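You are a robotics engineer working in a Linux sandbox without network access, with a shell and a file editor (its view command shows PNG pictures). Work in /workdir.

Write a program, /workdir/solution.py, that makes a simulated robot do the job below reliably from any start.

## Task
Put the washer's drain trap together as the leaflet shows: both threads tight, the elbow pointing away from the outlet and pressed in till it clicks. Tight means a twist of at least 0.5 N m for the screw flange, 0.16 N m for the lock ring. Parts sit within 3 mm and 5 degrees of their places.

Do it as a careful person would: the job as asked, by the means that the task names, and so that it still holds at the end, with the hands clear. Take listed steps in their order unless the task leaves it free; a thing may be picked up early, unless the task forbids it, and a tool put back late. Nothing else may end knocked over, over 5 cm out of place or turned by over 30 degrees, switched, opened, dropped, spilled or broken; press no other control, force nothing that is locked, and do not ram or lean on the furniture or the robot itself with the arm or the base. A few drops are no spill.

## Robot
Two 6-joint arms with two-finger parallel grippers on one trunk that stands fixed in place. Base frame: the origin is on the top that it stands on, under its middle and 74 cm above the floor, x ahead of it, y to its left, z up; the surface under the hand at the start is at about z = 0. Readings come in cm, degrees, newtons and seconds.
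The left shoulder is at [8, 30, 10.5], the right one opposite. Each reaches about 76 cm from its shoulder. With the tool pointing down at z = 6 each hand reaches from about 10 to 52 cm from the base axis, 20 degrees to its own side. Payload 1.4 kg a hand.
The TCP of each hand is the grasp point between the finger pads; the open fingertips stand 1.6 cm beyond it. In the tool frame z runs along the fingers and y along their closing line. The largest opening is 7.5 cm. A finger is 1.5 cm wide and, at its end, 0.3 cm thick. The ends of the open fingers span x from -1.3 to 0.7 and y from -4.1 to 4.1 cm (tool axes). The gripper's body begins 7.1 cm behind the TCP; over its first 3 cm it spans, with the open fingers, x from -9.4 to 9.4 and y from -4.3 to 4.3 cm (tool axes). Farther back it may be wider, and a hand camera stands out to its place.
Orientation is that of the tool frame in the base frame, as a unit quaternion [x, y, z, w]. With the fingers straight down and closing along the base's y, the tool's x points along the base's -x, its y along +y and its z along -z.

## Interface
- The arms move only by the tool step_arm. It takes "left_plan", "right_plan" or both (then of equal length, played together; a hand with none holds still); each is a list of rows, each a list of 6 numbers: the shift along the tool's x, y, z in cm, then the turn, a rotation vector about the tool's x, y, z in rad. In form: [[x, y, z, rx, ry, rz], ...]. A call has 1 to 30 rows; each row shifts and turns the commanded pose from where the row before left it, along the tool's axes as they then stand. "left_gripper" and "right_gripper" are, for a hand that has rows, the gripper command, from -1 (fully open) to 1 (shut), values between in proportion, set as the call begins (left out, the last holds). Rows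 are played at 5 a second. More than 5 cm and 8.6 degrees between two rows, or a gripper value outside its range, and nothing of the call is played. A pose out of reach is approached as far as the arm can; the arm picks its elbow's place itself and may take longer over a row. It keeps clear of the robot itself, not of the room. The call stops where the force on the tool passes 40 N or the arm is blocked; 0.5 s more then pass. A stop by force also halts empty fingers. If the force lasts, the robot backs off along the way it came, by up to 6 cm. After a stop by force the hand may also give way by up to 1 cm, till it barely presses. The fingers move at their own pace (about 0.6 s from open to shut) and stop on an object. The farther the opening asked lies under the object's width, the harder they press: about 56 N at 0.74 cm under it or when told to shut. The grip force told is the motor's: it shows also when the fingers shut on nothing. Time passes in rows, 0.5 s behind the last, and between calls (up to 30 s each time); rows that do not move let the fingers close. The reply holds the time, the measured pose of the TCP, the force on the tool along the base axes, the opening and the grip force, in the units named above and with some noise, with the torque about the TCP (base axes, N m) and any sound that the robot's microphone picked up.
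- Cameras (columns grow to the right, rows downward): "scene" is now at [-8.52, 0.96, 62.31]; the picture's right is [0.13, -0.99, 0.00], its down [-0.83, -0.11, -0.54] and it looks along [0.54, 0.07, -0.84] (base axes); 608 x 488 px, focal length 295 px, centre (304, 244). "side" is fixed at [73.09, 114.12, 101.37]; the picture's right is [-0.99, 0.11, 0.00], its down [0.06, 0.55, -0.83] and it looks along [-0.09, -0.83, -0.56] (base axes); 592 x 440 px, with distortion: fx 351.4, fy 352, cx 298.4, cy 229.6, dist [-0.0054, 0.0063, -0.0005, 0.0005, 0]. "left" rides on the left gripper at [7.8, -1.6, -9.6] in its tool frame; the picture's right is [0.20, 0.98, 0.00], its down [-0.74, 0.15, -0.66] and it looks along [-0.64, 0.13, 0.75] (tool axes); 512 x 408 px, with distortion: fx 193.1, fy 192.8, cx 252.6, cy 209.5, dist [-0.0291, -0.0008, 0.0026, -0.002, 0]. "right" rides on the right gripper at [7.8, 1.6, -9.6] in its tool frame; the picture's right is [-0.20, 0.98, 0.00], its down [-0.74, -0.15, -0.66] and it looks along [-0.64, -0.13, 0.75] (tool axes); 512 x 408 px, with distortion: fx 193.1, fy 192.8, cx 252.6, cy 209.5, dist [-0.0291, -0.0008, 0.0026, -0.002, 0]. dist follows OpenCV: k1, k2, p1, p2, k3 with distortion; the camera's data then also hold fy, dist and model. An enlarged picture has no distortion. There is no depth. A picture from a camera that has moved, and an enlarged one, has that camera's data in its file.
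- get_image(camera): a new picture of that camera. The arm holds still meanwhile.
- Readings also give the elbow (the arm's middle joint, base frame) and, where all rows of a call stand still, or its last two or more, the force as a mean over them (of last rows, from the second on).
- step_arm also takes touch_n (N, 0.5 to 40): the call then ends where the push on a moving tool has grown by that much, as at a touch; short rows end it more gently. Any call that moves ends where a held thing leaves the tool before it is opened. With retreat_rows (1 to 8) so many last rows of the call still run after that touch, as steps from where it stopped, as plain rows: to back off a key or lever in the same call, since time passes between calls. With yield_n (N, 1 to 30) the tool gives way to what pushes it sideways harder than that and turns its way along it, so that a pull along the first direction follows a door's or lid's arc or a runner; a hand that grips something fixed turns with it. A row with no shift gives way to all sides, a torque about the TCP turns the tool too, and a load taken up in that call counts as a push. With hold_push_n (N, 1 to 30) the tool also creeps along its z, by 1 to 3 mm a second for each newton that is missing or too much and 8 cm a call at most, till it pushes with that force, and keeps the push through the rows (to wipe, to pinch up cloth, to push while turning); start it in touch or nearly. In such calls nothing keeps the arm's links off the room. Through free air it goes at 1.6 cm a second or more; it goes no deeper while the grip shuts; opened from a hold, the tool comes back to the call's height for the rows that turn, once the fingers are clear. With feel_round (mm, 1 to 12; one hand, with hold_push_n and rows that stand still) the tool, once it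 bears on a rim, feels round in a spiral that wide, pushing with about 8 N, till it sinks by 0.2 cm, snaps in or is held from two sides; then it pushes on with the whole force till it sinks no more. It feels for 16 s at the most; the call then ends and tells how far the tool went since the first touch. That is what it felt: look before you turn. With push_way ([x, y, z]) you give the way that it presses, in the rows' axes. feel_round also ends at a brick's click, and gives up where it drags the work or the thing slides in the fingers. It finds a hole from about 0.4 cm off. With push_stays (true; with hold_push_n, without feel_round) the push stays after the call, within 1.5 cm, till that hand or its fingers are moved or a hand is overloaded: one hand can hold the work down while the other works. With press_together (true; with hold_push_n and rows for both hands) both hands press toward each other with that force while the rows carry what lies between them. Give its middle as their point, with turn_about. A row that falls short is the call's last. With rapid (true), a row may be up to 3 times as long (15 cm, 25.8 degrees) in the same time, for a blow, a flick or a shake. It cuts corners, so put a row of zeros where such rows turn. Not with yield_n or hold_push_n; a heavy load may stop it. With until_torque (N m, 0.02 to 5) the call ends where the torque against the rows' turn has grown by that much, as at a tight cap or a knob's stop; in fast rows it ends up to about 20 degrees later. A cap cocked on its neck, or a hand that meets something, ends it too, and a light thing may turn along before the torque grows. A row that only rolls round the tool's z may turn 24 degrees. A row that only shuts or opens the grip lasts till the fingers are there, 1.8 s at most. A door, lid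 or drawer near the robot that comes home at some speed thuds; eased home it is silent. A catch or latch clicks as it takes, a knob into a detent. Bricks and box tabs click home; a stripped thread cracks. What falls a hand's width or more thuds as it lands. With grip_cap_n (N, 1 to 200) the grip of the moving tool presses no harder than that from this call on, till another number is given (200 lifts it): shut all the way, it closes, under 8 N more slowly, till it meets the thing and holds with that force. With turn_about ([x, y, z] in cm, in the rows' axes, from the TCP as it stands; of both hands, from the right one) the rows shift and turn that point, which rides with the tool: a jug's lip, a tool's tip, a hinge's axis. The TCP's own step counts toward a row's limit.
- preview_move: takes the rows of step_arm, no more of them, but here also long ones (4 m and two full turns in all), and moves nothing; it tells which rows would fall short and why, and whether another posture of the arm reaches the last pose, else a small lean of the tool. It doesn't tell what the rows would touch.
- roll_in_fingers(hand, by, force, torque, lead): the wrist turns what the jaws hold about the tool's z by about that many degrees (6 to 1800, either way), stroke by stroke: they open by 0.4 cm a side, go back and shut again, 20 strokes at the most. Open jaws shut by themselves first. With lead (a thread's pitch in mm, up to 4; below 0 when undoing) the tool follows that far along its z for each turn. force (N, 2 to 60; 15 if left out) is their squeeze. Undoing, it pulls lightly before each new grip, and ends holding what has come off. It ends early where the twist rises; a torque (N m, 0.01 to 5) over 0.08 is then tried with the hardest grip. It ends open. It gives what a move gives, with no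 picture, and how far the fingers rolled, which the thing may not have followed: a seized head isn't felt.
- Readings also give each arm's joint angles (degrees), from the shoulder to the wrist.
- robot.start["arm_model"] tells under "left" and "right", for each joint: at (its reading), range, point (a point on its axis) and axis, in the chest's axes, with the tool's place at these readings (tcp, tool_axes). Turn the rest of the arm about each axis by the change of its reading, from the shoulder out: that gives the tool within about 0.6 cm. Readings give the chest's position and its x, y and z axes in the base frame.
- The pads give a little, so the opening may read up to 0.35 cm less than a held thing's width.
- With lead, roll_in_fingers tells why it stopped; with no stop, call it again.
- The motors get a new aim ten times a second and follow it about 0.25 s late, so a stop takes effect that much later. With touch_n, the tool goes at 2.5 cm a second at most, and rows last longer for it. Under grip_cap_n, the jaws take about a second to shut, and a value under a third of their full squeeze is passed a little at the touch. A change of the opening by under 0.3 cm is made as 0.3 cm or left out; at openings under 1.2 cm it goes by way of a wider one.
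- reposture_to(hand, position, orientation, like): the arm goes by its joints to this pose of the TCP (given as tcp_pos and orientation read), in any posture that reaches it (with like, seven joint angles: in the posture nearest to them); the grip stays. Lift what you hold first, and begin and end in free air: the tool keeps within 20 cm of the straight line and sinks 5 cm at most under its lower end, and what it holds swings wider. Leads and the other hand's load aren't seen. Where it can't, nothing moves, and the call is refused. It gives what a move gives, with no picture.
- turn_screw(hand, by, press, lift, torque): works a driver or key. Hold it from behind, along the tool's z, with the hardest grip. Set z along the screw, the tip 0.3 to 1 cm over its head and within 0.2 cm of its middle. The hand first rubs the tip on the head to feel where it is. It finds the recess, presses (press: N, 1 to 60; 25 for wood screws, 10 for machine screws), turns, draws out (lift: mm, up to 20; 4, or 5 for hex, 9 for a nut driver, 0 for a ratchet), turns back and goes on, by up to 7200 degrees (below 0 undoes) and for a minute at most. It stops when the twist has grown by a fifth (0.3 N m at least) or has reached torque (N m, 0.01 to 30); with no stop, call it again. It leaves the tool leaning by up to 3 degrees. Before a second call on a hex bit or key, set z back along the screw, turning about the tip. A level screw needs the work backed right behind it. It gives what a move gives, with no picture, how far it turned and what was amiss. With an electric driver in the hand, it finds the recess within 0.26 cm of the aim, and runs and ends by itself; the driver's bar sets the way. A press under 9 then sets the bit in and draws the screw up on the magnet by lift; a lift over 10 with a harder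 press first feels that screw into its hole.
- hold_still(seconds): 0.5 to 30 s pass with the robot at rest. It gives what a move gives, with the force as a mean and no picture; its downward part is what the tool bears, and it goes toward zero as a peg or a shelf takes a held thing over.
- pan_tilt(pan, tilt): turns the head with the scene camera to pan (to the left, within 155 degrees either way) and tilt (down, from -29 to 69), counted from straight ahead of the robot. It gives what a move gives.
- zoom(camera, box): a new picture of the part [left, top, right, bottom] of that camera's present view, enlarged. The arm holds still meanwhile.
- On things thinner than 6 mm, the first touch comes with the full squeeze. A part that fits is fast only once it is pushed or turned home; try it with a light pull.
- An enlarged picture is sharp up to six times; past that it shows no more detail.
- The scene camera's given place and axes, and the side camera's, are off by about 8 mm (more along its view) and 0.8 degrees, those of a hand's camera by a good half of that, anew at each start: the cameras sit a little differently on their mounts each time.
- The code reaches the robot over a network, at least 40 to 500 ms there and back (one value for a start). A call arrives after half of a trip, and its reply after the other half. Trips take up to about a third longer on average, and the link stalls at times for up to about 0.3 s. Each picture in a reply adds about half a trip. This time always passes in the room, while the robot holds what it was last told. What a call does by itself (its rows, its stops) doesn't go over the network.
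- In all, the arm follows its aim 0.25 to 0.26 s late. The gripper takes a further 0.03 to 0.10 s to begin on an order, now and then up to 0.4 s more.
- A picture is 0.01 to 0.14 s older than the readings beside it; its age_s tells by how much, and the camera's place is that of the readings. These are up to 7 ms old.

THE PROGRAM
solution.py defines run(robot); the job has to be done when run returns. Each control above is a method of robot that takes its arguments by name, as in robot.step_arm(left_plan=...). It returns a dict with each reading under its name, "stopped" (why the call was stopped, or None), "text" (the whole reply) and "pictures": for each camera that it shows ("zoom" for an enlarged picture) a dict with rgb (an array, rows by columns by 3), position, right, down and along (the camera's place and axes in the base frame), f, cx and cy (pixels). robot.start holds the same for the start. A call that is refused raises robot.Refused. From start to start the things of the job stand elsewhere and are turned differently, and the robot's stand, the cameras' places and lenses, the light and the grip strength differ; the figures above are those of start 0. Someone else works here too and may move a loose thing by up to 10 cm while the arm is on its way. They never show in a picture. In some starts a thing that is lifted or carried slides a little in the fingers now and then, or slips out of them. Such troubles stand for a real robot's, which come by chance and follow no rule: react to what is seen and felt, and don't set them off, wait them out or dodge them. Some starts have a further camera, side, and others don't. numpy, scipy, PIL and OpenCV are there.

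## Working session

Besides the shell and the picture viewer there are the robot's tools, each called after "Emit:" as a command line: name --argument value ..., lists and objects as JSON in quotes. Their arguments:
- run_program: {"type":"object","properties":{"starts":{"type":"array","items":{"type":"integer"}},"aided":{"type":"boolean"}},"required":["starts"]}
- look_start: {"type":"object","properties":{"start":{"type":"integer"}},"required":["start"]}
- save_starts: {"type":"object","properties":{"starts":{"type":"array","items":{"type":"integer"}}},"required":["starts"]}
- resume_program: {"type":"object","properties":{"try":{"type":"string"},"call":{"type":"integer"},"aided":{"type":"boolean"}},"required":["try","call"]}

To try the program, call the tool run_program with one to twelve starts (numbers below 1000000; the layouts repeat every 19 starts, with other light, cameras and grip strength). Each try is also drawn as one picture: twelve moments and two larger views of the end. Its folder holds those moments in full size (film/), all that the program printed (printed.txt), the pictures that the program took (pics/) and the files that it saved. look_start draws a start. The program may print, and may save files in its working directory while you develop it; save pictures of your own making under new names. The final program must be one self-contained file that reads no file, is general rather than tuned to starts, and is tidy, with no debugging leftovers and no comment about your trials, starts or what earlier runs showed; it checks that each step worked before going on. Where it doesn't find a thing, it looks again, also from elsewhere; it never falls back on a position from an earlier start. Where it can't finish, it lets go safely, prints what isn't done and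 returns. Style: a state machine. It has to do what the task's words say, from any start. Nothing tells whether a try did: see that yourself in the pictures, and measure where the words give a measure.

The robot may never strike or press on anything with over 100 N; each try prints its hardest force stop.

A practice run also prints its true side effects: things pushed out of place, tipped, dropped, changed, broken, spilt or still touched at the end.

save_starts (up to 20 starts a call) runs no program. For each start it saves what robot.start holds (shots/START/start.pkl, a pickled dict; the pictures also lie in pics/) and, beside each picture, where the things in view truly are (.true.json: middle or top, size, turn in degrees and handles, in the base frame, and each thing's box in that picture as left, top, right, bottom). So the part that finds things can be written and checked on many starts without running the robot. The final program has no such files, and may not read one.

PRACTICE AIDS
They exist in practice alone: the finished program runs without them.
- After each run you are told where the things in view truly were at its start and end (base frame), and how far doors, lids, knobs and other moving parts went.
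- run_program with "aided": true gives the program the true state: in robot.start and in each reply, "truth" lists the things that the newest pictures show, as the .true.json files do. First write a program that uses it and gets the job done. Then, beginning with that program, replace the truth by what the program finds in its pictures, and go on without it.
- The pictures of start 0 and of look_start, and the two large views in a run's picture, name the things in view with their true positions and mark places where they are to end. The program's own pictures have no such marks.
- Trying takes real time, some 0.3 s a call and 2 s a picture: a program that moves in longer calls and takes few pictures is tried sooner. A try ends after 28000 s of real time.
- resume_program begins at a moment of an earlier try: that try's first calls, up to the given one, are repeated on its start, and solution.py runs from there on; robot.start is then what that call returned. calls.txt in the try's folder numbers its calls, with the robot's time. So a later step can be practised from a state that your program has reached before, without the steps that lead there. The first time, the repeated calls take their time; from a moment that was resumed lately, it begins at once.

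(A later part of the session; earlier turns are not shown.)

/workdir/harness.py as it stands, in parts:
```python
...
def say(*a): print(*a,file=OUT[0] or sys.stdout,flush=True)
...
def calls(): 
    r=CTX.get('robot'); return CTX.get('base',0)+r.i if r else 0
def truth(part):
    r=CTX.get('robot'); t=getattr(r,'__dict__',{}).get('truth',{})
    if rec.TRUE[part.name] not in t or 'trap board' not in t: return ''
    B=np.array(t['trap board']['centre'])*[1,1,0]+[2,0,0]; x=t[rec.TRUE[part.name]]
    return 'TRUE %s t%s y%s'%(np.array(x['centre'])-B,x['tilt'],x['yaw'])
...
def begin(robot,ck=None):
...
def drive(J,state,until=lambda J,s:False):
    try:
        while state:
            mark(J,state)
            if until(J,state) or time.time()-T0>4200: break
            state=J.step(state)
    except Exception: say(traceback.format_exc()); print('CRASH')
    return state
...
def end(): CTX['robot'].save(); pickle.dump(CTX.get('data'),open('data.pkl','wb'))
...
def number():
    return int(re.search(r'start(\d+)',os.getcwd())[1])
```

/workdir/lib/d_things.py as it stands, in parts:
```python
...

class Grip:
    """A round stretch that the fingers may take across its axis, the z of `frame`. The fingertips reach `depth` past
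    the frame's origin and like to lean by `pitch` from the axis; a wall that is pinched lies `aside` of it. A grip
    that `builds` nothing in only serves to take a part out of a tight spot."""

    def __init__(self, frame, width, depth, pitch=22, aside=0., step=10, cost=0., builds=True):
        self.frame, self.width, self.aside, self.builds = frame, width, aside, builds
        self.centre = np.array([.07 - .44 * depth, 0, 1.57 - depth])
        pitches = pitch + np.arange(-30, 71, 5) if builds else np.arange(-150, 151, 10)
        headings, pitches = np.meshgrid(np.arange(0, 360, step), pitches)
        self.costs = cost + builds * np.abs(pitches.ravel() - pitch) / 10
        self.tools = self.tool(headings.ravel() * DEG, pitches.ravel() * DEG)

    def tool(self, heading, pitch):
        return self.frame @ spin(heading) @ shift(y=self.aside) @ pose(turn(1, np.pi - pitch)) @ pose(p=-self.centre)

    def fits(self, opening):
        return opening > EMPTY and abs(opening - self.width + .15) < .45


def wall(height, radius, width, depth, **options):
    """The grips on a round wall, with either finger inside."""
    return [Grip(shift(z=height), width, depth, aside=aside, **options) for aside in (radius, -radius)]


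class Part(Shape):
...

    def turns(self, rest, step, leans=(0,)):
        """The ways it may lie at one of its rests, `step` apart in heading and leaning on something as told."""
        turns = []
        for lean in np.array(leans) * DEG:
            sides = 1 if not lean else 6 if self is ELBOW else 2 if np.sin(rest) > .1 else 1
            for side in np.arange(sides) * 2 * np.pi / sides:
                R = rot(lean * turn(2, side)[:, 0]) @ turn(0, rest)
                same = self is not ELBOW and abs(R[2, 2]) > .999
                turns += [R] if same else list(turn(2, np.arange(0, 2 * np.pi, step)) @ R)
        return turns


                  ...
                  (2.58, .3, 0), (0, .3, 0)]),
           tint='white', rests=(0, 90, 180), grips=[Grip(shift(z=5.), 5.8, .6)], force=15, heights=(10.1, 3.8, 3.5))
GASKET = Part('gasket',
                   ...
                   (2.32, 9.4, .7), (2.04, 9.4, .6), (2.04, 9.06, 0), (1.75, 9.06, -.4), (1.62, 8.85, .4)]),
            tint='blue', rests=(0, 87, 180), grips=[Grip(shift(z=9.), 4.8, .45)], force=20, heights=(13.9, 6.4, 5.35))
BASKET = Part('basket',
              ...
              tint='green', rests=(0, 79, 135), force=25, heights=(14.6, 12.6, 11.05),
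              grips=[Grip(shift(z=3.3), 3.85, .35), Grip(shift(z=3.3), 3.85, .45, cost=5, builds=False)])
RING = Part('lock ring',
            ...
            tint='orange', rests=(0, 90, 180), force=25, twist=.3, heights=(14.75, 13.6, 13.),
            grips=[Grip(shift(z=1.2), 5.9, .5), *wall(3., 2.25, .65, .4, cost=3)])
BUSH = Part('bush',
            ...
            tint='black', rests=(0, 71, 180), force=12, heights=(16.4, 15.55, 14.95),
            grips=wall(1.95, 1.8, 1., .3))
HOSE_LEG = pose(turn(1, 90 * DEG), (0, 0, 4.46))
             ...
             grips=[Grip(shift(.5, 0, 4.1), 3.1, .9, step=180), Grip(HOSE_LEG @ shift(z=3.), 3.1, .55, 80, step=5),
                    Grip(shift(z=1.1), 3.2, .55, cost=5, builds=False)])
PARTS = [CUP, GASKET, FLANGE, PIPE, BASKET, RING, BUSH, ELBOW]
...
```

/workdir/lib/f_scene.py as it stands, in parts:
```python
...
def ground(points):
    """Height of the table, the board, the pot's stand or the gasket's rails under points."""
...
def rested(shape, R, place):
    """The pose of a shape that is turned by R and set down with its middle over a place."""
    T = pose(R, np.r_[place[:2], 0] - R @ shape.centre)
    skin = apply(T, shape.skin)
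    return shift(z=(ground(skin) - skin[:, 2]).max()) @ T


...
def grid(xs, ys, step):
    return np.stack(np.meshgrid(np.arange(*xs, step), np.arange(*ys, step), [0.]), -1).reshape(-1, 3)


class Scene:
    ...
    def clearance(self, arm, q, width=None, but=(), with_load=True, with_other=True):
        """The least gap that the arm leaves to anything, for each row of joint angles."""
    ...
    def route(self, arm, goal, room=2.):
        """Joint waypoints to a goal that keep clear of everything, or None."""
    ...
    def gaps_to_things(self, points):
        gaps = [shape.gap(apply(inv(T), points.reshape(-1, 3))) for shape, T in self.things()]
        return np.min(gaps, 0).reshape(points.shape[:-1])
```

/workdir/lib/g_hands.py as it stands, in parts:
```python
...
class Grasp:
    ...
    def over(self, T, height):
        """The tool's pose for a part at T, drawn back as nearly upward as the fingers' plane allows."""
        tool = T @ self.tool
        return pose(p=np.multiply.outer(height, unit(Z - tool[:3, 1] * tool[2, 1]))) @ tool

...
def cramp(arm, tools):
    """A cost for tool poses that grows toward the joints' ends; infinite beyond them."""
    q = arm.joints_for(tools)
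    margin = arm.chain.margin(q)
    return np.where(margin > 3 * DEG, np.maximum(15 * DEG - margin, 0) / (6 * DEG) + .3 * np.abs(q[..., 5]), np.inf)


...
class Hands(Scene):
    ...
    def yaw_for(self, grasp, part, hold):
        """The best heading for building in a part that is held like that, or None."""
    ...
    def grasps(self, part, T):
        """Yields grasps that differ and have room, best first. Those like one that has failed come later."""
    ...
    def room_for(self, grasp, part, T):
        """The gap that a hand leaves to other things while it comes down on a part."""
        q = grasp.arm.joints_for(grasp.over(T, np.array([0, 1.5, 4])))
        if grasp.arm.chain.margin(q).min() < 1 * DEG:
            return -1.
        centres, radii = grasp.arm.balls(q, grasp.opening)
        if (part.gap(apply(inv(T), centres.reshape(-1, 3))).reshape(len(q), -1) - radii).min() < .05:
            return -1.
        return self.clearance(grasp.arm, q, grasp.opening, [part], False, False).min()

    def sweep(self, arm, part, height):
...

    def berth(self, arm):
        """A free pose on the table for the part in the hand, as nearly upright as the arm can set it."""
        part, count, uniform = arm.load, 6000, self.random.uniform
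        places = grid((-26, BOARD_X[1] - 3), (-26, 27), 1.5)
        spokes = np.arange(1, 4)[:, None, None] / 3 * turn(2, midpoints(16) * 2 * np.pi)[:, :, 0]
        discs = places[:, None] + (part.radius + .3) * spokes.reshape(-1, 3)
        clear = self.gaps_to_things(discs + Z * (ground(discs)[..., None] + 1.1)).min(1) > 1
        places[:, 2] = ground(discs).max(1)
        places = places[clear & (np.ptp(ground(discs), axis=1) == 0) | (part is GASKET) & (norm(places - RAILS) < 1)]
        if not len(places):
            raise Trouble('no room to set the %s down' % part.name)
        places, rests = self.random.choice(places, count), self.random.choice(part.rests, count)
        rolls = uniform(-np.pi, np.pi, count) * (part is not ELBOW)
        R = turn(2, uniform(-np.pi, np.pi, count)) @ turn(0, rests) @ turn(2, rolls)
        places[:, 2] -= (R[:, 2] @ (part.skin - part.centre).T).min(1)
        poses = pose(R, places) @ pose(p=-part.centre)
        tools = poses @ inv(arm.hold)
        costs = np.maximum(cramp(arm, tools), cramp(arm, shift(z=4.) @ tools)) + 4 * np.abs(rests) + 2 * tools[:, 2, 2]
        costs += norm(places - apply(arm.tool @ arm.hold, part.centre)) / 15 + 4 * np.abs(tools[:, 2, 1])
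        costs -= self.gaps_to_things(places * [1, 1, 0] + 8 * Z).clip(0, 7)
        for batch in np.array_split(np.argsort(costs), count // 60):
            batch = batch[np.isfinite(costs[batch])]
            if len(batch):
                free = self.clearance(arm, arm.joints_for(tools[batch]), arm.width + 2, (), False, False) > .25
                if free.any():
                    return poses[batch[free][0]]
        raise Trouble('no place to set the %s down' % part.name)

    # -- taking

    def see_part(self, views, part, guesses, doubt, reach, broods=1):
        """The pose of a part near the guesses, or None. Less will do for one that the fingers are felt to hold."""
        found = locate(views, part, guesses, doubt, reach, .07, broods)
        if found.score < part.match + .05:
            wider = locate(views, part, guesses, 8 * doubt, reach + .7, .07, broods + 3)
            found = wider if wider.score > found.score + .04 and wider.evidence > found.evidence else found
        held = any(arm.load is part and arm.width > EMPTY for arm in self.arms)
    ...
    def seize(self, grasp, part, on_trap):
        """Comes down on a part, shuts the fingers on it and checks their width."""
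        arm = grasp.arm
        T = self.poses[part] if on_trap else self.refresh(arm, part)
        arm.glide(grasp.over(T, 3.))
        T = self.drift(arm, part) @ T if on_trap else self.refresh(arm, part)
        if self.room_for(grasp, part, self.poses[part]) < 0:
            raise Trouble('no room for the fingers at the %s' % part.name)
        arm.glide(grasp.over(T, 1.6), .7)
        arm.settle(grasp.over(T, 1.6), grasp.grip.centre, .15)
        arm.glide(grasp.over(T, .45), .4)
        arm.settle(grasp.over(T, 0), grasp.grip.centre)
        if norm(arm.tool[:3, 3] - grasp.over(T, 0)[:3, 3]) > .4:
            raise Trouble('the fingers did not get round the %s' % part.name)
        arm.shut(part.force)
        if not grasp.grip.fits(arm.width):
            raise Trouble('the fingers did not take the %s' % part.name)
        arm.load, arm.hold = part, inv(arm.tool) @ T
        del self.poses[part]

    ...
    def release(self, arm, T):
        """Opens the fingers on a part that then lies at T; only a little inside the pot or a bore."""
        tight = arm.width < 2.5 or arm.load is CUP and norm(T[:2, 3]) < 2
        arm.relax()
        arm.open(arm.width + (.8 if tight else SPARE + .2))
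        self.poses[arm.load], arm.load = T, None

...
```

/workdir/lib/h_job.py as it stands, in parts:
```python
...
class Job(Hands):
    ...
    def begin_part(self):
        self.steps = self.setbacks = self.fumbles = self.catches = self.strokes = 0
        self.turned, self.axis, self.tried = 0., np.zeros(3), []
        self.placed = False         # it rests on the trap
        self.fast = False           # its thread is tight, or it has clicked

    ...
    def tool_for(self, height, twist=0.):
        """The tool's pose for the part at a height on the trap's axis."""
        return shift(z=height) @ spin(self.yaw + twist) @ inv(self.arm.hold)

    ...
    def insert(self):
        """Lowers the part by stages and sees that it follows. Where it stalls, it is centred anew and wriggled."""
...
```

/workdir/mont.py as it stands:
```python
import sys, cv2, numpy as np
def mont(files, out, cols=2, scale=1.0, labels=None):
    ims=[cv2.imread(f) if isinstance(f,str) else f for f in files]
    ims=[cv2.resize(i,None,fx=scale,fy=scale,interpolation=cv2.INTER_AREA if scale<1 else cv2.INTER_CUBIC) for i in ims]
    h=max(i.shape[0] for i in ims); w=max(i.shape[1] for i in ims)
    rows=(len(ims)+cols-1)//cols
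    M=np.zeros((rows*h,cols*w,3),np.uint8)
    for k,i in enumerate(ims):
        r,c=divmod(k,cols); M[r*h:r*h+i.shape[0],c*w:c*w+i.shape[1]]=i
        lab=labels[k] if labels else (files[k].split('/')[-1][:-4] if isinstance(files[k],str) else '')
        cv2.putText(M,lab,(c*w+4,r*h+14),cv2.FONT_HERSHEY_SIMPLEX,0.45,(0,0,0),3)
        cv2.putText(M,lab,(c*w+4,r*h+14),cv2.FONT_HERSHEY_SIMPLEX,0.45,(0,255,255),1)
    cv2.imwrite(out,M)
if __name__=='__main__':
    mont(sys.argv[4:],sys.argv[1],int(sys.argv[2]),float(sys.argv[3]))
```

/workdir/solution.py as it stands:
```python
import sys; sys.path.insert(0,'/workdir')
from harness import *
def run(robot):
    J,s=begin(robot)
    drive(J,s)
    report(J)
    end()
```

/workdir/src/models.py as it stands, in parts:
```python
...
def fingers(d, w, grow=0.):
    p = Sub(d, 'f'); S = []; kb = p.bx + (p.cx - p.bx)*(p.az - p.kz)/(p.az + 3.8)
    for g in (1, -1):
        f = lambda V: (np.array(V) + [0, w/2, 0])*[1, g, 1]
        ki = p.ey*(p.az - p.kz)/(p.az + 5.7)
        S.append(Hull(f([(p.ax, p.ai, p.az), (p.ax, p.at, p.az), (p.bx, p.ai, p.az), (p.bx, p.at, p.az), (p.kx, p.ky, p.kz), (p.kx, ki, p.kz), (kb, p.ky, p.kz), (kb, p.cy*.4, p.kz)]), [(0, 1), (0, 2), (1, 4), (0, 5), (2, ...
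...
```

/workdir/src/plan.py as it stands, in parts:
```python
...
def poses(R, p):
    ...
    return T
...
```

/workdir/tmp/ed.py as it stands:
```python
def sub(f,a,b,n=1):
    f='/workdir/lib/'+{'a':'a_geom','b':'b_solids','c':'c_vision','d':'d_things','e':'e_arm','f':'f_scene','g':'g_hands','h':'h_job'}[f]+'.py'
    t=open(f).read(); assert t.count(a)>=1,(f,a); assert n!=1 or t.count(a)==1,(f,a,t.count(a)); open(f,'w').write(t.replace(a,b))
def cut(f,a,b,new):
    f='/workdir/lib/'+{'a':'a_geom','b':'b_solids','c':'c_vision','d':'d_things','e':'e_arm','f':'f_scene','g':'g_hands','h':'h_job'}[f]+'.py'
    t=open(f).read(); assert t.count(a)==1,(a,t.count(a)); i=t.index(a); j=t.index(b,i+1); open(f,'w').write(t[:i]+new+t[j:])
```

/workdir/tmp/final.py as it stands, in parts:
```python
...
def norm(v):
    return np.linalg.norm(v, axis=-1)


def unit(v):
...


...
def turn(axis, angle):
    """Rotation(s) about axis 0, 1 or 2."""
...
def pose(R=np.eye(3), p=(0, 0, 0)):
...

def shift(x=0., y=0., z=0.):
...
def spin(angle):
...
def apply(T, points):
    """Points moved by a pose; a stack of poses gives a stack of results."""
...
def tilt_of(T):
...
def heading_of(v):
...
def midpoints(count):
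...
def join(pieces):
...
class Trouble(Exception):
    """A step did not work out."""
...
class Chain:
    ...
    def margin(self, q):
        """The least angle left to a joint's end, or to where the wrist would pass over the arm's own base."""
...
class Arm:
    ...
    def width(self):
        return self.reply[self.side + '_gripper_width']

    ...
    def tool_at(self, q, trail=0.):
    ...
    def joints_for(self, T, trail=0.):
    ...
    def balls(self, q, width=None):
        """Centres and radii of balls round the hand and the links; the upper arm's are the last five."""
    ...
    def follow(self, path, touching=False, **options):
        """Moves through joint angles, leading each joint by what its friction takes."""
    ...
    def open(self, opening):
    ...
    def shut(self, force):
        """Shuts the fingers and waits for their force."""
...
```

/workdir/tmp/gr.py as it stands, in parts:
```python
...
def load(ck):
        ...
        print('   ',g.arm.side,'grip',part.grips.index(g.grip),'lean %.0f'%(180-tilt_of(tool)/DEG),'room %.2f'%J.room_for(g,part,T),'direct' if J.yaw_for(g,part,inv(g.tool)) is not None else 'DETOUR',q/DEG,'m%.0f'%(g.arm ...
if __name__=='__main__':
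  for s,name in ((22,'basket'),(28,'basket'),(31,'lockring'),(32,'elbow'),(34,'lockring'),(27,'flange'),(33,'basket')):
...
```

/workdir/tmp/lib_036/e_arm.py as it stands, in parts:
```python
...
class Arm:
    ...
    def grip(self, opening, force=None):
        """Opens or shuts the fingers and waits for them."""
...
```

```bash
cd /workdir/tmp; cat > e2.py <<'E'
from ed import *
cut('d','class Grip:','def wall(','''class Grip:
    """A round stretch that the fingers may take across its axis, the z of `frame`. The fingertips reach `depth` past
    the frame's origin and like to lean by `pitch` from the axis; a wall that is pinched lies `aside` of it. A grip
    without a pitch only serves to set a part down in a better way; a `soft` stretch gives under the fingers."""

    def __init__(self, frame, width, depth, pitch=22, aside=0., step=10, cost=0., soft=False):
        self.frame, self.width, self.aside, self.soft, self.builds = frame, width, aside, soft, pitch is not None
        self.centre = np.array([.07 - .44 * depth, 0, 1.57 - depth])
        pitches = pitch + np.arange(-30, 71, 5) if self.builds else np.arange(-175, 180, 10)
        headings, pitches = (each.ravel() for each in np.meshgrid(np.arange(0, 360, step), pitches))
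        self.costs = cost + (np.abs(pitches - pitch) / 10 if self.builds else 4 + np.abs(pitches) / 25)
        self.tools = self.tool(headings * DEG, pitches * DEG)

    def tool(self, heading, pitch):
        return self.frame @ spin(heading) @ shift(y=self.aside) @ pose(turn(1, np.pi - pitch)) @ pose(p=-self.centre)

    def fits(self, opening):
        return max(self.width - .6 - 1.5 * self.soft, EMPTY) < opening < self.width + .3


''')
sub('d',"rests=(0, 90, 180), grips=[Grip(shift(z=5.), 5.8, .6)], force=15, heights=(10.1, 3.8, 3.5))",
"""rests=(0, 90, 180), force=15, heights=(10.1, 3.8, 3.5),
           grips=[Grip(shift(z=5.), 5.8, .6), Grip(shift(z=4.5), 5.8, .6, None), Grip(shift(z=1.8), 5.8, .6, None)])""")
sub('d',"rests=(0, 87, 180), grips=[Grip(shift(z=9.), 4.8, .45)], force=20, heights=(13.9, 6.4, 5.35))",
"""rests=(0, 87, 180), force=20, heights=(13.9, 6.4, 5.35),
            grips=[Grip(shift(z=9.), 4.8, .45), Grip(shift(z=6.), 3.9, .6, None), Grip(shift(z=2.), 3.9, .6, None)])""")
sub('d',"Grip(shift(z=3.3), 3.85, .45, cost=5, builds=False)])","Grip(shift(z=3.3), 3.85, .45, None),\n                     Grip(shift(z=.9), 3., .5, None)])")
sub('d',"*wall(3., 2.25, .65, .4, cost=3)])","*wall(3., 2.25, .65, .4, cost=3), Grip(shift(z=.8), 5.9, .5, None)])")
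sub('d',"grips=wall(1.95, 1.8, 1., .3))","""grips=[*wall(1.95, 1.8, 1., .3), Grip(shift(z=1.8), 4.6, .4, None, soft=True),
                   Grip(shift(z=.7), 3.6, .4, None, soft=True)])""")
sub('d',"Grip(shift(z=1.1), 3.2, .55, cost=5, builds=False)])","Grip(shift(z=1.1), 3.2, .55, None)])")
sub('g',"arm.shut(part.force)","arm.shut(5 if grasp.grip.soft else part.force)")
sub('g',"""        costs -= self.gaps_to_things(places * [1, 1, 0] + 8 * Z).clip(0, 7)
""","""        costs += 2 * (R[..., 2] * unit((places - arm.base) * [1, 1, 0])).sum(1) * (part is not ELBOW)
        costs -= self.gaps_to_things(places * [1, 1, 0] + 8 * Z).clip(0, 7)
""")
E
python e2.py; cat > sim.py <<'E'
from gr import *
Refused=KeyError
import sys
def chain(J,part,T,log):
    for n in range(7):
        J.poses[part]=T; J.tried=[]
        g=None
        for c in J.grasps(part,T):
            arm=c.arm
            ov=arm.joints_for(c.over(T,np.array([9.,7,5.5,4])))
            if ((arm.chain.margin(ov)>DEG)&(J.clearance(arm,ov,c.opening,with_other=False)>.6)).any(): g=c; break
        if g is None: log.append('NOGRASP'); return -1
        hold=inv(g.tool); k=part.grips.index(g.grip)
        pitch=np.arctan2(-g.tool[2,0],-g.tool[2,2])/DEG
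        log.append('%s%d p%.0f r%.1f'%(arm.side[0],k,pitch,J.room_for(g,part,T)))
        if J.yaw_for(g,part,hold) is not None: return n
        q0,w0=arm.q,arm.reply[arm.side+'_gripper_width']
        del J.poses[part]; arm.load,arm.hold=part,hold; arm.q=arm.joints_for(shift(z=3.5)@T@g.tool); arm.reply=dict(arm.reply); arm.reply[arm.side+'_gripper_width']=g.grip.width
        try: T=J.berth(arm)
        except Trouble as e: log.append('NOBERTH'); T=None
        arm.load=None; arm.q=q0; arm.reply[arm.side+'_gripper_width']=w0
        if T is None: return -1
        log.append('>t%.0f'%(tilt_of(T)/DEG))
        if part is not ELBOW:
            rest=part.rests[np.abs(part.rests-tilt_of(T)).argmin()]
            if abs(rest-tilt_of(T))>.01: T=rested(part,turn(2,heading_of(T[:3,2])+np.pi/2)@turn(0,rest),apply(T,part.centre))
    return -1
if __name__=='__main__':
  rng=np.random.default_rng(int(sys.argv[3]) if len(sys.argv)>3 else 0)
  part=[p for p in PARTS if p.name.replace(' ','')==sys.argv[1]][0]; rests=[float(x) for x in sys.argv[2].split(',')]
  for rest in rests:
    res=[]; t0=time.process_time()
    for s in (22,23,24,27,29,30,31,32,34,35,36):
        J=load(sorted(glob.glob('../runs/040_start%d/ck_*_%s_pick.pkl'%(s,sys.argv[1])))[0])
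        c=apply(J.poses.pop(part),part.centre)
        for _ in range(200):
            T=rested(part,turn(2,rng.uniform(0,7))@turn(0,rest*DEG),c+rng.normal(0,3.5,3))
            sk=apply(T,part.skin)
            if J.gaps_to_things(sk+Z*.15).min()>0 and np.ptp(ground(sk))==0: break
        log=[]; n=chain(J,part,T,log); res.append(n)
        if n<0 or n>3 or '-v' in sys.argv: print('  ',s,apply(T,part.centre),'h%.0f'%(heading_of(T[:3,2])/DEG),' '.join(log))
    print(part.name,rest,res,'cpu%.0f'%(time.process_time()-t0),flush=True)
E
export OMP_NUM_THREADS=1; (python sim.py cup 90,180; python sim.py pipe 87,180;python sim.py gasket 0; python sim.py flange 0,136 ) > s1.txt 2>&1 & (python sim.py basket 79,135; python sim.py lockring 90,180; python sim.py bush 0,71,180; python sim.py elbow 97,-97) > s2.txt 2>&1; wait; cat s1.txt s2.txt
```

```text
   23 [-39.2  31.    2.9] h56 NOGRASP
   27 [ 15.2 -21.8   2.9] h-78 NOGRASP
   30 [  3.9 -19.1   3.8] h-93 r2 p-75 r1.2 >t90 r2 p-65 r1.5 >t90 r2 p-45 r1.6 >t90 r1 p-45 r1.7 >t0 r0 p22 r2.0
   34 [  5.5 -18.6   3.8] h-66 r1 p-95 r1.3 >t90 r2 p-95 r1.7 >t90 r2 p-85 r2.1 >t90 r2 p-85 r1.8 >t90 r2 p-95 r1.9 >t90 r2 p-95 r1.3 >t90 r2 p-85 r2.1 >t90
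   35 [  2.5 -17.6   3.8] h-58 r2 p-75 r1.5 >t90 r2 p-65 r1.9 >t90 r2 p-65 r1.3 >t90 r2 p-65 r1.2 >t90 r2 p-55 r1.1 >t90 r2 p-45 r0.9 >t90 r2 p-55 r1.7 >t90
cup 90.0 [2, -1, 2, -1, 3, 4, 2, 2, -1, -1, 1] cpu31
   24 [  3.1 -18.1   3.7] h139 r2 p-135 r1.2 >t180 r2 p-125 r1.2 >t90 r2 p85 r1.9 >t90 l1 p-55 r1.7 >t0 r0 p22 r2.3
   27 [  2.3 -23.1   3.7] h164 r2 p-165 r1.8 >t180 r2 p-145 r1.7 >t180 r2 p-145 r1.5 >t180 r2 p-135 r1.3 >t180 r2 p-135 r1.3 >t90 r0 p87 r1.5 >t90 r0 p72 r1.0 >t90
   29 [  8.5 -11.8   3.7] h38 r2 p-125 r1.0 >t90 l2 p-65 r1.8 >t90 l2 p-75 r1.2 >t90 l2 p-65 r1.6 >t90 l2 p-65 r2.0 >t90 l2 p-75 r2.0 >t90 l2 p-65 r1.9 >t90
   30 [  2.4 -16.9   3.7] h-133 r2 p-125 r1.2 >t90 l2 p-65 r1.0 >t90 l2 p-55 r1.9 >t90 l2 p-45 r1.6 >t0 l0 p22 r3.1
   31 [  3.3 -15.1   3.7] h152 r2 p-135 r2.0 >t180 r2 p-135 r2.0 >t180 r2 p-135 r1.8 >t180 r2 p-135 r1.5 >t180 r2 p-135 r1.2 >t180 r2 p-135 r1.3 >t180 r2 p-135 r2.1 >t180
   34 [  2.7 -11.7   3.7] h-55 r2 p-125 r1.2 >t90 r0 p87 r1.0 >t90 r1 p-55 r1.7 >t90 r2 p-45 r1.8 >t90 r2 p-85 r2.1 >t90 r2 p-75 r2.0 >t90 r2 p-85 r2.1 >t90
   35 [  4.1 -18.7   3.7] h39 r2 p-155 r1.5 >t180 r2 p-125 r1.0 >t90 r2 p-85 r1.5 >t90 r1 p-55 r1.2 >t90 r1 p-65 r1.2 >t90 r2 p-55 r1.9 >t90 r2 p-45 r1.4 >t90
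   36 [ -3.6 -23.8   3.7] h-104 r2 p-125 r1.2 >t90 r1 p-75 r1.3 >t90 r1 p-85 r2.1 >t90 r1 p-85 r1.9 >t90 r1 p-85 r2.1 >t90 r2 p-55 r1.3 >t90 r2 p-55 r1.7 >t90
cup 180.0 [3, 2, 4, -1, -1, 4, -1, 1, -1, -1, -1] cpu71
   23 [ 14.9 -24.7   2.2] h-79 NOGRASP
   31 [ 17.  -28.3   2.2] h-78 NOGRASP
   34 [ 15.1 -22.9   2.2] h76 NOGRASP
pipe 87.0 [0, -1, 0, 0, 0, 0, -1, 0, -1, 1, 0] cpu3
   31 [ 15.9 -23.8   4.7] h38 NOGRASP
   34 [ 16.  -27.3   4.7] h-126 NOGRASP
pipe 180.0 [1, 1, 1, 1, 1, 1, -1, 1, -1, 1, 1] cpu14
gasket 0.0 [0, 0, 0, 0, 0, 0, 0, 0, 0, 0, 0] cpu2
flange 0.0 [0, 0, 0, 0, 0, 0, 0, 0, 0, 0, 0] cpu1
   22 [-21.5 -22.9   3.4] h-33 NOGRASP
   23 [ -6.8 -19.7   4.3] h-70 NOGRASP
   24 [-21.1 -23.2   3.4] h180 NOGRASP
   27 [-21.9 -29.1   3.4] h172 NOGRASP
   29 [-10.5 -19.5   4.3] h-177 NOGRASP
   30 [ -8.2 -18.7   4.3] h40 NOGRASP
   31 [ -5.6 -19.3   4.3] h15 NOGRASP
   32 [ -7.6 -24.4   4.3] h-83 NOGRASP
   34 [ -0.6 -22.1   4.3] h148 NOGRASP
   35 [-18.1 -32.6   3.4] h34 NOGRASP
   36 [ -8.2 -21.9   4.3] h-0 NOGRASP
flange 136.0 [-1, -1, -1, -1, -1, -1, -1, -1, -1, -1, -1] cpu1
basket 79.0 [0, 0, 0, 0, 0, 0, 0, 0, 0, 0, 0] cpu6
basket 135.0 [1, 1, 1, 2, 1, 2, 1, 1, 1, 2, 1] cpu24
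lock ring 90.0 [0, 0, 0, 0, 0, 0, 0, 0, 0, 0, 0] cpu1
lock ring 180.0 [1, 1, 1, 1, 1, 1, 1, 1, 1, 1, 1] cpu12
bush 0.0 [0, 0, 0, 0, 0, 0, 0, 0, 0, 0, 0] cpu1
bush 71.0 [1, 0, 1, 1, 0, 0, 1, 1, 0, 3, 2] cpu14
   22 [-19.7  -4.9   1.1] h-120 l3 p-135 r0.5 >t180 l3 p-135 r0.7 >t180 l3 p-135 r0.7 >t180 l3 p-135 r0.7 >t180 l3 p-135 r0.7 >t180 l3 p-135 r0.7 >t180 l3 p-135 r0.7 >t180
   23 [-11.4  10.2   2. ] h56 l3 p-135 r0.7 >t180 l3 p-135 r0.7 >t180 l3 p-135 r0.7 >t180 l3 p-135 r0.7 >t180 l3 p-135 r0.7 >t180 l3 p-135 r0.7 >t180 l3 p-135 r0.7 >t180
   24 [-25.   13.4   1.1] h-168 l3 p155 r0.9 >t180 l3 p-135 r0.7 >t180 l3 p-135 r0.7 >t180 l3 p-135 r0.7 >t180 l3 p-135 r0.7 >t180 l3 p-135 r0.7 >t180 l3 p-135 r0.7 >t180
   27 [-12.9   7.1   2. ] h-51 l3 p-135 r0.7 >t180 l3 p-135 r0.7 >t180 l3 p-135 r0.7 >t180 l3 p-135 r0.7 >t180 l3 p-135 r0.7 >t180 l3 p-135 r0.7 >t180 l3 p-135 r0.7 >t180
   29 [-11.2  15.9   2. ] h-124 l3 p-135 r0.7 >t180 l3 p-135 r0.7 >t180 l3 p-135 r0.7 >t180 l3 p-135 r0.7 >t180 l3 p-135 r0.7 >t180 l3 p-135 r0.7 >t180 l3 p-135 r0.7 >t180
   30 [-10.2   2.3   2. ] h-85 r3 p-135 r0.7 >t180 l3 p-135 r0.7 >t180 l3 p-135 r0.7 >t180 l3 p-135 r0.7 >t180 l3 p-135 r0.7 >t180 l3 p-135 r0.7 >t180 l3 p-135 r0.7 >t180
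   31 [-23.8  10.6   1.1] h139 l3 p-135 r0.7 >t180 l3 p-135 r0.7 >t180 l3 p-135 r0.7 >t180 l3 p-135 r0.7 >t180 l3 p-135 r0.7 >t180 l3 p-135 r0.7 >t180 l3 p-135 r0.7 >t180
   32 [-11.7   1.6   2. ] h99 r3 p-135 r0.7 >t180 r3 p-135 r0.7 >t180 r3 p-135 r0.7 >t180 r3 p-135 r0.7 >t180 l3 p-135 r0.7 >t180 l3 p-135 r0.7 >t180 l3 p-135 r0.7 >t180
   34 [-25.1  -1.3   1.1] h-39 r3 p-135 r0.7 >t180 r3 p-135 r0.7 >t180 l3 p-135 r0.7 >t180 l3 p-135 r0.7 >t180 r3 p-135 r0.7 >t180 l3 p-135 r0.7 >t180 r3 p-135 r0.7 >t180
   35 [-26.5  -0.6   1.1] h164 r3 p-135 r0.7 >t180 l3 p-135 r0.7 >t180 l3 p-135 r0.7 >t180 r3 p-135 r0.7 >t180 r3 p-135 r0.7 >t180 r3 p-135 r0.7 >t180 l3 p-135 r0.7 >t180
   36 [-19.3  12.9   1.1] h38 l3 p-135 r0.7 >t180 l3 p-135 r0.7 >t180 l3 p-135 r0.7 >t180 l3 p-135 r0.7 >t180 l3 p-135 r0.7 >t180 l3 p-135 r0.7 >t180 l3 p-135 r0.7 >t180
bush 180.0 [-1, -1, -1, -1, -1, -1, -1, -1, -1, -1, -1] cpu170
   27 [-6.7 -9.6  2.6] h-79 r2 p-75 r0.1 NOBERTH
elbow 97.0 [0, 0, 0, -1, 0, 0, 0, 0, 0, 0, 0] cpu3
elbow -97.0 [0, 0, 0, 0, 0, 0, 0, 0, 0, 0, 0] cpu1
```

```bash
cd /workdir; python mont.py tmp/m.png 2 1.0 start0/pics/000_scene.png start0/pics/000_side.png; python - <<'E'
import json,glob
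for s in (0,1,3,4,9):
    f=sorted(glob.glob('/workdir/shots/%d/pics/*scene*.true.json'%s))[0]
    d=json.load(open(f)); L=d if isinstance(d,list) else d.get('things',d)
    print(s,[(t['name'],t.get('centre',t.get('top')),t.get('size'),t.get('tilt')) for t in L if not any(k in t['name'] for k in ('cup','gasket','flange','pipe','basket','ring','bush','elbow'))])
E
```

```text
0 [('yellow t-shirt', [35.0, -48.1, 0.2], None, None), ('trap pot', [36.5, 7.6, 5.5], [16.2, 13.0, 9.2], 0), ('trap board', [34.5, 7.0, 1.5], [60.0, 27.0, 2.9], 0), ('trap leaflet', [62.7, 10.8, 13.3], [42.0, 19.3, 26.5], 0)]
1 [('trap leaflet', [60.7, -10.9, 13.3], [42.0, 19.3, 26.5], 0), ('trap pot', [36.5, -2.4, 5.5], [16.2, 13.0, 9.2], 0), ('trap board', [34.5, -3.0, 1.5], [60.0, 27.0, 2.9], 0), ('yellow t-shirt', [35.0, -58.1, 0.2], None, None), ('clothes tray', [65.6, 7.2, -16.7], [29.0, 25.0, 2.5], 0)]
3 [('yellow t-shirt', [35.0, -48.1, 0.2], None, None), ('trap pot', [36.5, 7.6, 5.5], [16.2, 13.0, 9.2], 0), ('trap board', [34.5, 7.0, 1.5], [60.0, 27.0, 2.9], 0), ('trap leaflet', [61.7, 14.8, 13.3], [42.0, 19.3, 26.5], 0)]
4 [('trap pot', [36.5, -7.4, 5.5], [16.2, 13.0, 9.2], 0), ('trap board', [34.5, -8.0, 1.5], [60.0, 27.0, 2.9], 0), ('trap leaflet', [62.2, -15.6, 13.3], [42.0, 19.3, 26.5], 0), ('yellow t-shirt', [35.0, -63.1, 0.2], None, None)]
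9 [('yellow t-shirt', [35.0, -48.1, 0.2], None, None), ('trap pot', [36.5, 7.6, 5.5], [16.2, 13.0, 9.2], 0), ('trap board', [34.5, 7.0, 1.5], [60.0, 27.0, 2.9], 0), ('trap leaflet', [63.7, 7.8, 13.3], [42.0, 19.3, 26.5], 0)]
```

View /workdir/tmp/m.png

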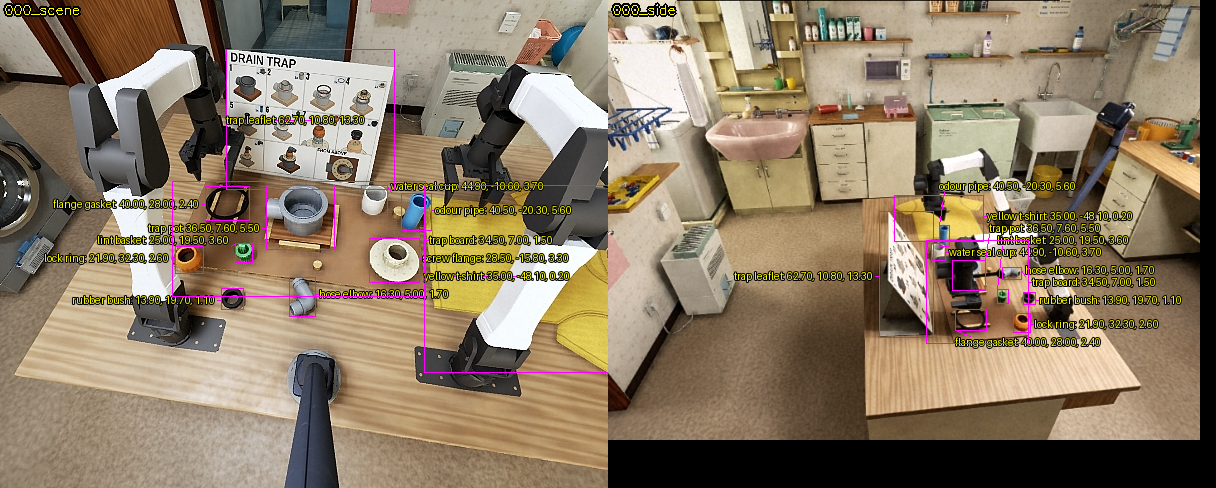

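```bash
cd /workdir/tmp; cat > e3.py <<'E'
from ed import *
cut('g','    def berth(self, arm):','    # -- taking','''    def free_spots(self, part):
        """Points on the table or the board with room for a part, however it lies."""
        places = grid((-26, BOARD_X[1] - 3), (-26, 27), 1.5)
        spokes = np.arange(1, 4)[:, None, None] / 3 * turn(2, midpoints(16) * 2 * np.pi)[:, :, 0]
        discs = places[:, None] + (part.radius + .3) * spokes.reshape(-1, 3)
        clear = self.gaps_to_things(discs + Z * (ground(discs)[..., None] + 1.1)).min(1) > 1
        places[:, 2] = ground(discs).max(1)
        return places[clear & (np.ptp(ground(discs), axis=1) == 0) | (part is GASKET) & (norm(places - RAILS) < 1)]

    def berth(self, arm):
        """A pose in which to let go of the part in the hand, so that it comes to rest as well as can be."""
        part, count, uniform = arm.load, 12000, self.random.uniform
        places = self.free_spots(part)
        if not len(places):
            raise Trouble('no room to set the %s down' % part.name)
        places = self.random.choice(places, count)
        R = turn(2, uniform(-np.pi, np.pi, count)) @ turn(1, np.pi + uniform(-1.3, 1.3, count)) @ arm.hold[:3, :3]
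        places[:, 2] -= (R[:, 2] @ (part.skin - part.centre).T).min(1)
        poses = pose(R, places) @ pose(p=-part.centre)
        tools = poses @ inv(arm.hold)
        costs = np.maximum(cramp(arm, tools), cramp(arm, shift(z=4.) @ tools)) + part.unrest(R)
        costs += norm(places - apply(arm.tool @ arm.hold, part.centre)) / 15
        costs += 2 * (R[..., 2] * unit((places - arm.base) * [1, 1, 0])).sum(1) * (part is not ELBOW)
        costs -= self.gaps_to_things(places * [1, 1, 0] + 8 * Z).clip(0, 7)
        for batch in np.array_split(np.argsort(costs), count // 60):
            batch = batch[np.isfinite(costs[batch])]
            if len(batch):
                free = self.clearance(arm, arm.joints_for(tools[batch]), arm.width + 2, (), False, False) > .3
                if free.any():
                    return poses[batch[free][0]]
        raise Trouble('no place to set the %s down' % part.name)

''')
sub('d','''    def turns(self, rest''','''    def unrest(self, R):
        """A cost for setting it down in these turns: for the rest it would fall into, and for how far it falls."""
        if self is ELBOW:
            return 8 * np.arccos(np.clip(R[:, 2] @ turn(0, self.rests[1:])[:, 2].T, -1, 1)).min(1)
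        slants = np.abs(np.arccos(np.clip(R[:, 2, 2:], -1, 1)) - self.rests)
        foot = norm(self.skin[self.skin[:, 2] < .15, :2]).max()
        return np.where(slants < .65 * np.arctan2(foot, self.centre[2]), 10 * (self.rests + slants), np.inf).min(1)

    def turns(self, rest''')
sub('d',"Grip(shift(z=4.5), 5.8, .6, None), Grip(shift(z=1.8), 5.8, .6, None)])","Grip(shift(z=4.5), 5.8, .6, None),\n                  Grip(shift(z=1.8), 5.8, .6, None, cost=1.5)])")
sub('d',"Grip(shift(z=.7), 3.6, .4, None, soft=True)","Grip(shift(z=.7), 3.6, .4, None, cost=1.5, soft=True)")
E
python e3.py; sed -i 's/if J.gaps_to_things(sk+Z\*.15).min()>0 and/if sk[:,0].max()<12.5 and J.gaps_to_things(sk+Z*.15).min()>0 and/' sim.py; export OMP_NUM_THREADS=1; (python sim.py cup 90,180 0 -v; python sim.py pipe 87,180 ) > s1.txt 2>&1 & (python sim.py basket 135; python sim.py lockring 180; python sim.py bush 71,180 0 -v; python sim.py elbow 97) > s2.txt 2>&1; wait; cat s1.txt s2.txt | cut -c1-200
```

```text
   22 [  7.7 -13.4   3.8] h165 r1 p-55 r0.3 >t0 r0 p27 r2.0
   23 [-39.2  31.    2.9] h56 NOGRASP
   24 [  6.6 -16.9   3.8] h-69 r0 p82 r1.2 >t17 r0 p22 r1.6
   27 [  5.7 -18.7   3.8] h179 r1 p-75 r1.3 >t26 r0 p22 r2.0
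   29 [  5.6 -17.    3.8] h-85 r1 p-85 r1.5 >t90 r1 p-85 r0.8 >t91 r1 p-85 r1.3 >t91 r1 p-75 r1.1 >t26 r0 p22 r1.3
   30 [  5.8 -15.4   3.8] h139 l1 p-45 r0.8 >t1 r0 p22 r3.1
   31 [  2.4 -19.8   3.8] h147 r0 p57 r0.3 >t0 r0 p22 r2.8
   32 [  6.6 -13.4   3.8] h-61 r1 p-95 r1.3 >t91 r1 p-55 r0.8 >t1 r0 p22 r3.2
   34 [  7.9 -15.2   3.8] h99 r1 p-75 r1.0 >t22 r0 p22 r3.0
   35 [  1.5 -18.8   3.8] h-39 r2 p-115 r1.9 >t95 r1 p-55 r1.4 >t8 r0 p22 r1.2
   36 [ -3.1 -38.3   2.9] h-64 r0 p82 r2.2 >t13 r0 p22 r1.4
cup 90.0 [1, -1, 1, 1, 4, 1, 1, 2, 1, 2, 1] cpu15
   22 [  7.  -12.6   3.7] h152 r2 p-125 r1.2 >t92 r1 p-75 r1.1 >t13 r0 p27 r1.8
   23 [-41.9  28.2   2.8] h122 l1 p145 r0.3 >t91 l0 p72 r1.3 >t8 r0 p22 r1.4
   24 [  6.  -13.6   3.7] h141 r2 p-125 r1.0 >t90 r0 p92 r1.5 >t27 r0 p22 r2.7
   27 [  6.  -14.    3.7] h2 r2 p-125 r1.1 >t93 r1 p-95 r1.2 >t98 r1 p-65 r1.0 >t9 r0 p22 r1.6
   29 [  5.7 -15.8   3.7] h-60 r2 p-125 r1.0 >t89 r1 p125 r1.8 >t90 r1 p95 r1.0 >t90 r1 p-75 r0.9 >t26 r0 p22 r1.3
   30 [  5.9 -13.4   3.7] h-24 r1 p-135 r0.1 >t100 r1 p-95 r1.5 >t89 r1 p-45 r1.3 >t1 r0 p22 r1.3
   31 [  4.1 -19.4   3.7] h-10 r2 p-125 r1.2 >t87 r0 p87 r1.3 >t23 r0 p22 r2.9
   32 [  1.5 -17.6   3.7] h-3 r2 p-125 r1.2 >t90 r0 p87 r1.4 >t22 r0 p22 r2.6
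   34 [  7.1 -17.3   3.7] h-63 r2 p-135 r1.6 >t98 r0 p92 r1.3 >t26 r0 p22 r2.8
   35 [ -0.6 -18.3   3.7] h137 r2 p-125 r1.2 >t87 r0 p92 r1.0 >t28 r0 p22 r1.8
   36 [ -2.1 -23.4   3.7] h-85 r2 p-125 r1.2 >t90 r1 p-75 r1.3 >t11 r0 p22 r1.1
cup 180.0 [2, 2, 2, 3, 4, 3, 2, 2, 2, 2, 2] cpu37
pipe 87.0 [0, 0, 0, 0, 0, 1, 0, 1, 0, 0, 0] cpu3
pipe 180.0 [1, 1, 1, 1, 1, 1, 1, 1, 1, 1, 1] cpu17
basket 135.0 [1, 1, 1, 1, 1, 1, 1, 1, 1, 1, 1] cpu19
lock ring 180.0 [1, 1, 1, 1, 1, 1, 1, 1, 1, 1, 1] cpu12
   22 [-18.9   4.    2. ] h165 l0 p22 r0.6
   23 [-19.6   9.    2. ] h128 l2 p-25 r1.5 >t1 r1 p22 r1.4
   24 [-24.    9.1   2. ] h-106 r2 p-65 r1.1 >t25 l0 p27 r1.4
   27 [-11.4   1.1   2.9] h-79 r2 p-25 r0.1 >t0 r1 p27 r1.4
   29 [-12.2  11.2   2.9] h157 l2 p-25 r1.5 >t0 l0 p27 r1.4
   30 [-11.3   0.5   2.9] h-175 r1 p22 r1.0
   31 [-21.7  12.3   2. ] h-36 r0 p27 r0.6
   32 [-11.4  -2.2   2.9] h-98 r0 p22 r0.3
   34 [-20.7  -2.4   2. ] h91 l2 p-25 r1.5 >t1 r0 p27 r1.4
   35 [-23.5   7.7   2. ] h72 l2 p-25 r1.5 >t1 r1 p22 r1.4
   36 [-25.  15.   2.] h30 r0 p52 r2.4
bush 71.0 [0, 1, 1, 1, 1, 0, 0, 0, 1, 1, 0] cpu10
   22 [-26.1   2.    1.1] h56 l3 p-135 r0.7 >t94 l2 p65 r1.2 >t14 l1 p27 r1.4
   23 [-11.9  11.4   2. ] h-69 l3 p-135 r0.7 >t89 l1 p32 r1.6
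   24 [-25.4  12.1   1.1] h122 l3 p155 r0.9 >t100 l1 p52 r2.4
   27 [-10.2   2.4   2. ] h-78 r3 p-135 r0.7 >t85 r2 p65 r1.8 >t9 r1 p27 r1.4
   29 [-9.  13.2  2. ] h-128 l3 p-135 r0.7 >t86 l1 p32 r1.6
   30 [-10.7   2.    2. ] h156 r3 p-135 r0.7 >t85 r1 p22 r1.0
   31 [-22.9  14.    1.1] h-146 l3 p-135 r0.7 >t85 r0 p47 r1.5
   32 [-11.2   5.3   2. ] h-113 r3 p-135 r0.7 >t92 r2 p-65 r1.1 >t18 r0 p22 r1.4
   34 [-20.2   2.    1.1] h-63 r3 p-135 r0.7 >t95 r2 p-55 r1.7 >t9 l0 p32 r1.3
   35 [-22.1  -3.3   1.1] h-94 l3 p-135 r0.7 >t88 l1 p32 r1.6
   36 [-19.4   9.4   1.1] h76 l3 p-135 r0.7 >t85 l1 p52 r2.4
bush 180.0 [2, 1, 1, 2, 1, 1, 1, 2, 2, 1, 1] cpu35
elbow 97.0 [0, 0, 0, 1, 0, 0, 0, 0, 0, 0, 0] cpu3
```

```bash
cd /workdir/tmp; cat > e4.py <<'E'
from ed import *
sub('g',"""        q = grasp.arm.joints_for(grasp.over(T, np.array([0, 1.5, 4])))
        if grasp.arm.chain.margin(q).min() < 1 * DEG:
            return -1.
        centres, radii = grasp.arm.balls(q, grasp.opening)
        if (part.gap(apply(inv(T), centres.reshape(-1, 3))).reshape(len(q), -1) - radii).min() < .05:
            return -1.
        return self.clearance(grasp.arm, q, grasp.opening, [part], False, False).min()
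""","""        q = grasp.arm.joints_for(grasp.over(T, np.array([0, .7, 1.5, 2.5, 4])))
        if grasp.arm.chain.margin(q).min() < 1 * DEG:
            return -1.
        centres, radii = grasp.arm.balls(q, grasp.opening)
        if (part.gap(apply(inv(T), centres.reshape(-1, 3))).reshape(len(q), -1) - radii).min() < .05:
            return -1.
        return self.clearance(grasp.arm, q[::2], grasp.opening, [part], False, False).min()
""")
E
python e4.py; cd ..; cat > droptest.py <<'E'
import sys; sys.path.insert(0,'/workdir')
from harness import *
import harness
def run(robot):
    J,s=begin(robot); rng=np.random.default_rng(number())
    s=drive(J,s,lambda J,s:s==J.pick)
    order=[0,3,1,6,5,4,7,2,0,3]; r=number()%4; order=order[:2]+list(np.roll(order[2:8],r))+order[8:]
    for k in order:
        if time.time()-harness.T0>3000: break
        J.built=PARTS[:k]; J.begin_part(); part=PARTS[k]; J.faults=[]
        for p in J.built: J.poses.setdefault(p,shift(-60,0,0))
        done=lambda J,s: s in (J.give_up,J.align) or len(J.built)!=k
        s=drive(J,J.pick,lambda J,s:s==J.carry or done(J,s))
        if s!=J.carry: say('DROP',part.name,'not picked'); continue
        arm=J.arm; yaw=J.yaw_for(J.grasp,part,arm.hold); J.yaw=yaw or 0.
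        try:
            way=None if yaw is None else J.route(arm,arm.joints_for(J.tool_for(part.entry+2)))
            w=arm.width+1.3; f=rng.uniform(-.1,.4)
            if way is None or f<0: arm.open(w)
            else:
                path=np.concatenate([np.linspace(a,b,int(norm(arm.tool_at(a)[:3,3]-arm.tool_at(b)[:3,3])/1.5+np.abs(a-b).max()/.12)+2)[1:] for a,b in zip([arm.q,*way],way)])
                n=int(f*len(path))
                if n: arm.follow(path[:n])
                arm.follow(path[n:n+4],opening=min(w,7.5))
        except Trouble as e: say('DROP trouble',e)
        z=(arm.tool@arm.hold)[2,3]; J.last,arm.load=arm.tool[:3,3],None; c0=calls(); J.setbacks=1
        say('DROP start',part.name,'z%.1f'%z,J.last)
        s=drive(J,J.recover,lambda J,s:s in (J.pick,J.check) or done(J,s)); t=truth(part)
        s=drive(J,s,done)
        say('DROP result',part.name,'z%.1f'%z,t,'->',s and s.__name__,'setbacks',J.setbacks,'calls',calls()-c0)
        J.built=PARTS[:k]; J.placed=False
        if J.arm.load:
            J.setbacks=10; drive(J,J.set_down,lambda J,s:s in (J.pick,J.check,J.give_up,J.align))
        if J.arm.load: J.release(J.arm,J.arm.tool@J.arm.hold)
    end()
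E
cp droptest.py solution.py; cp -r lib tmp/lib_041; python -c "
import sys; sys.path.insert(0,'/workdir'); import droptest"
```

```text
(no output)
```

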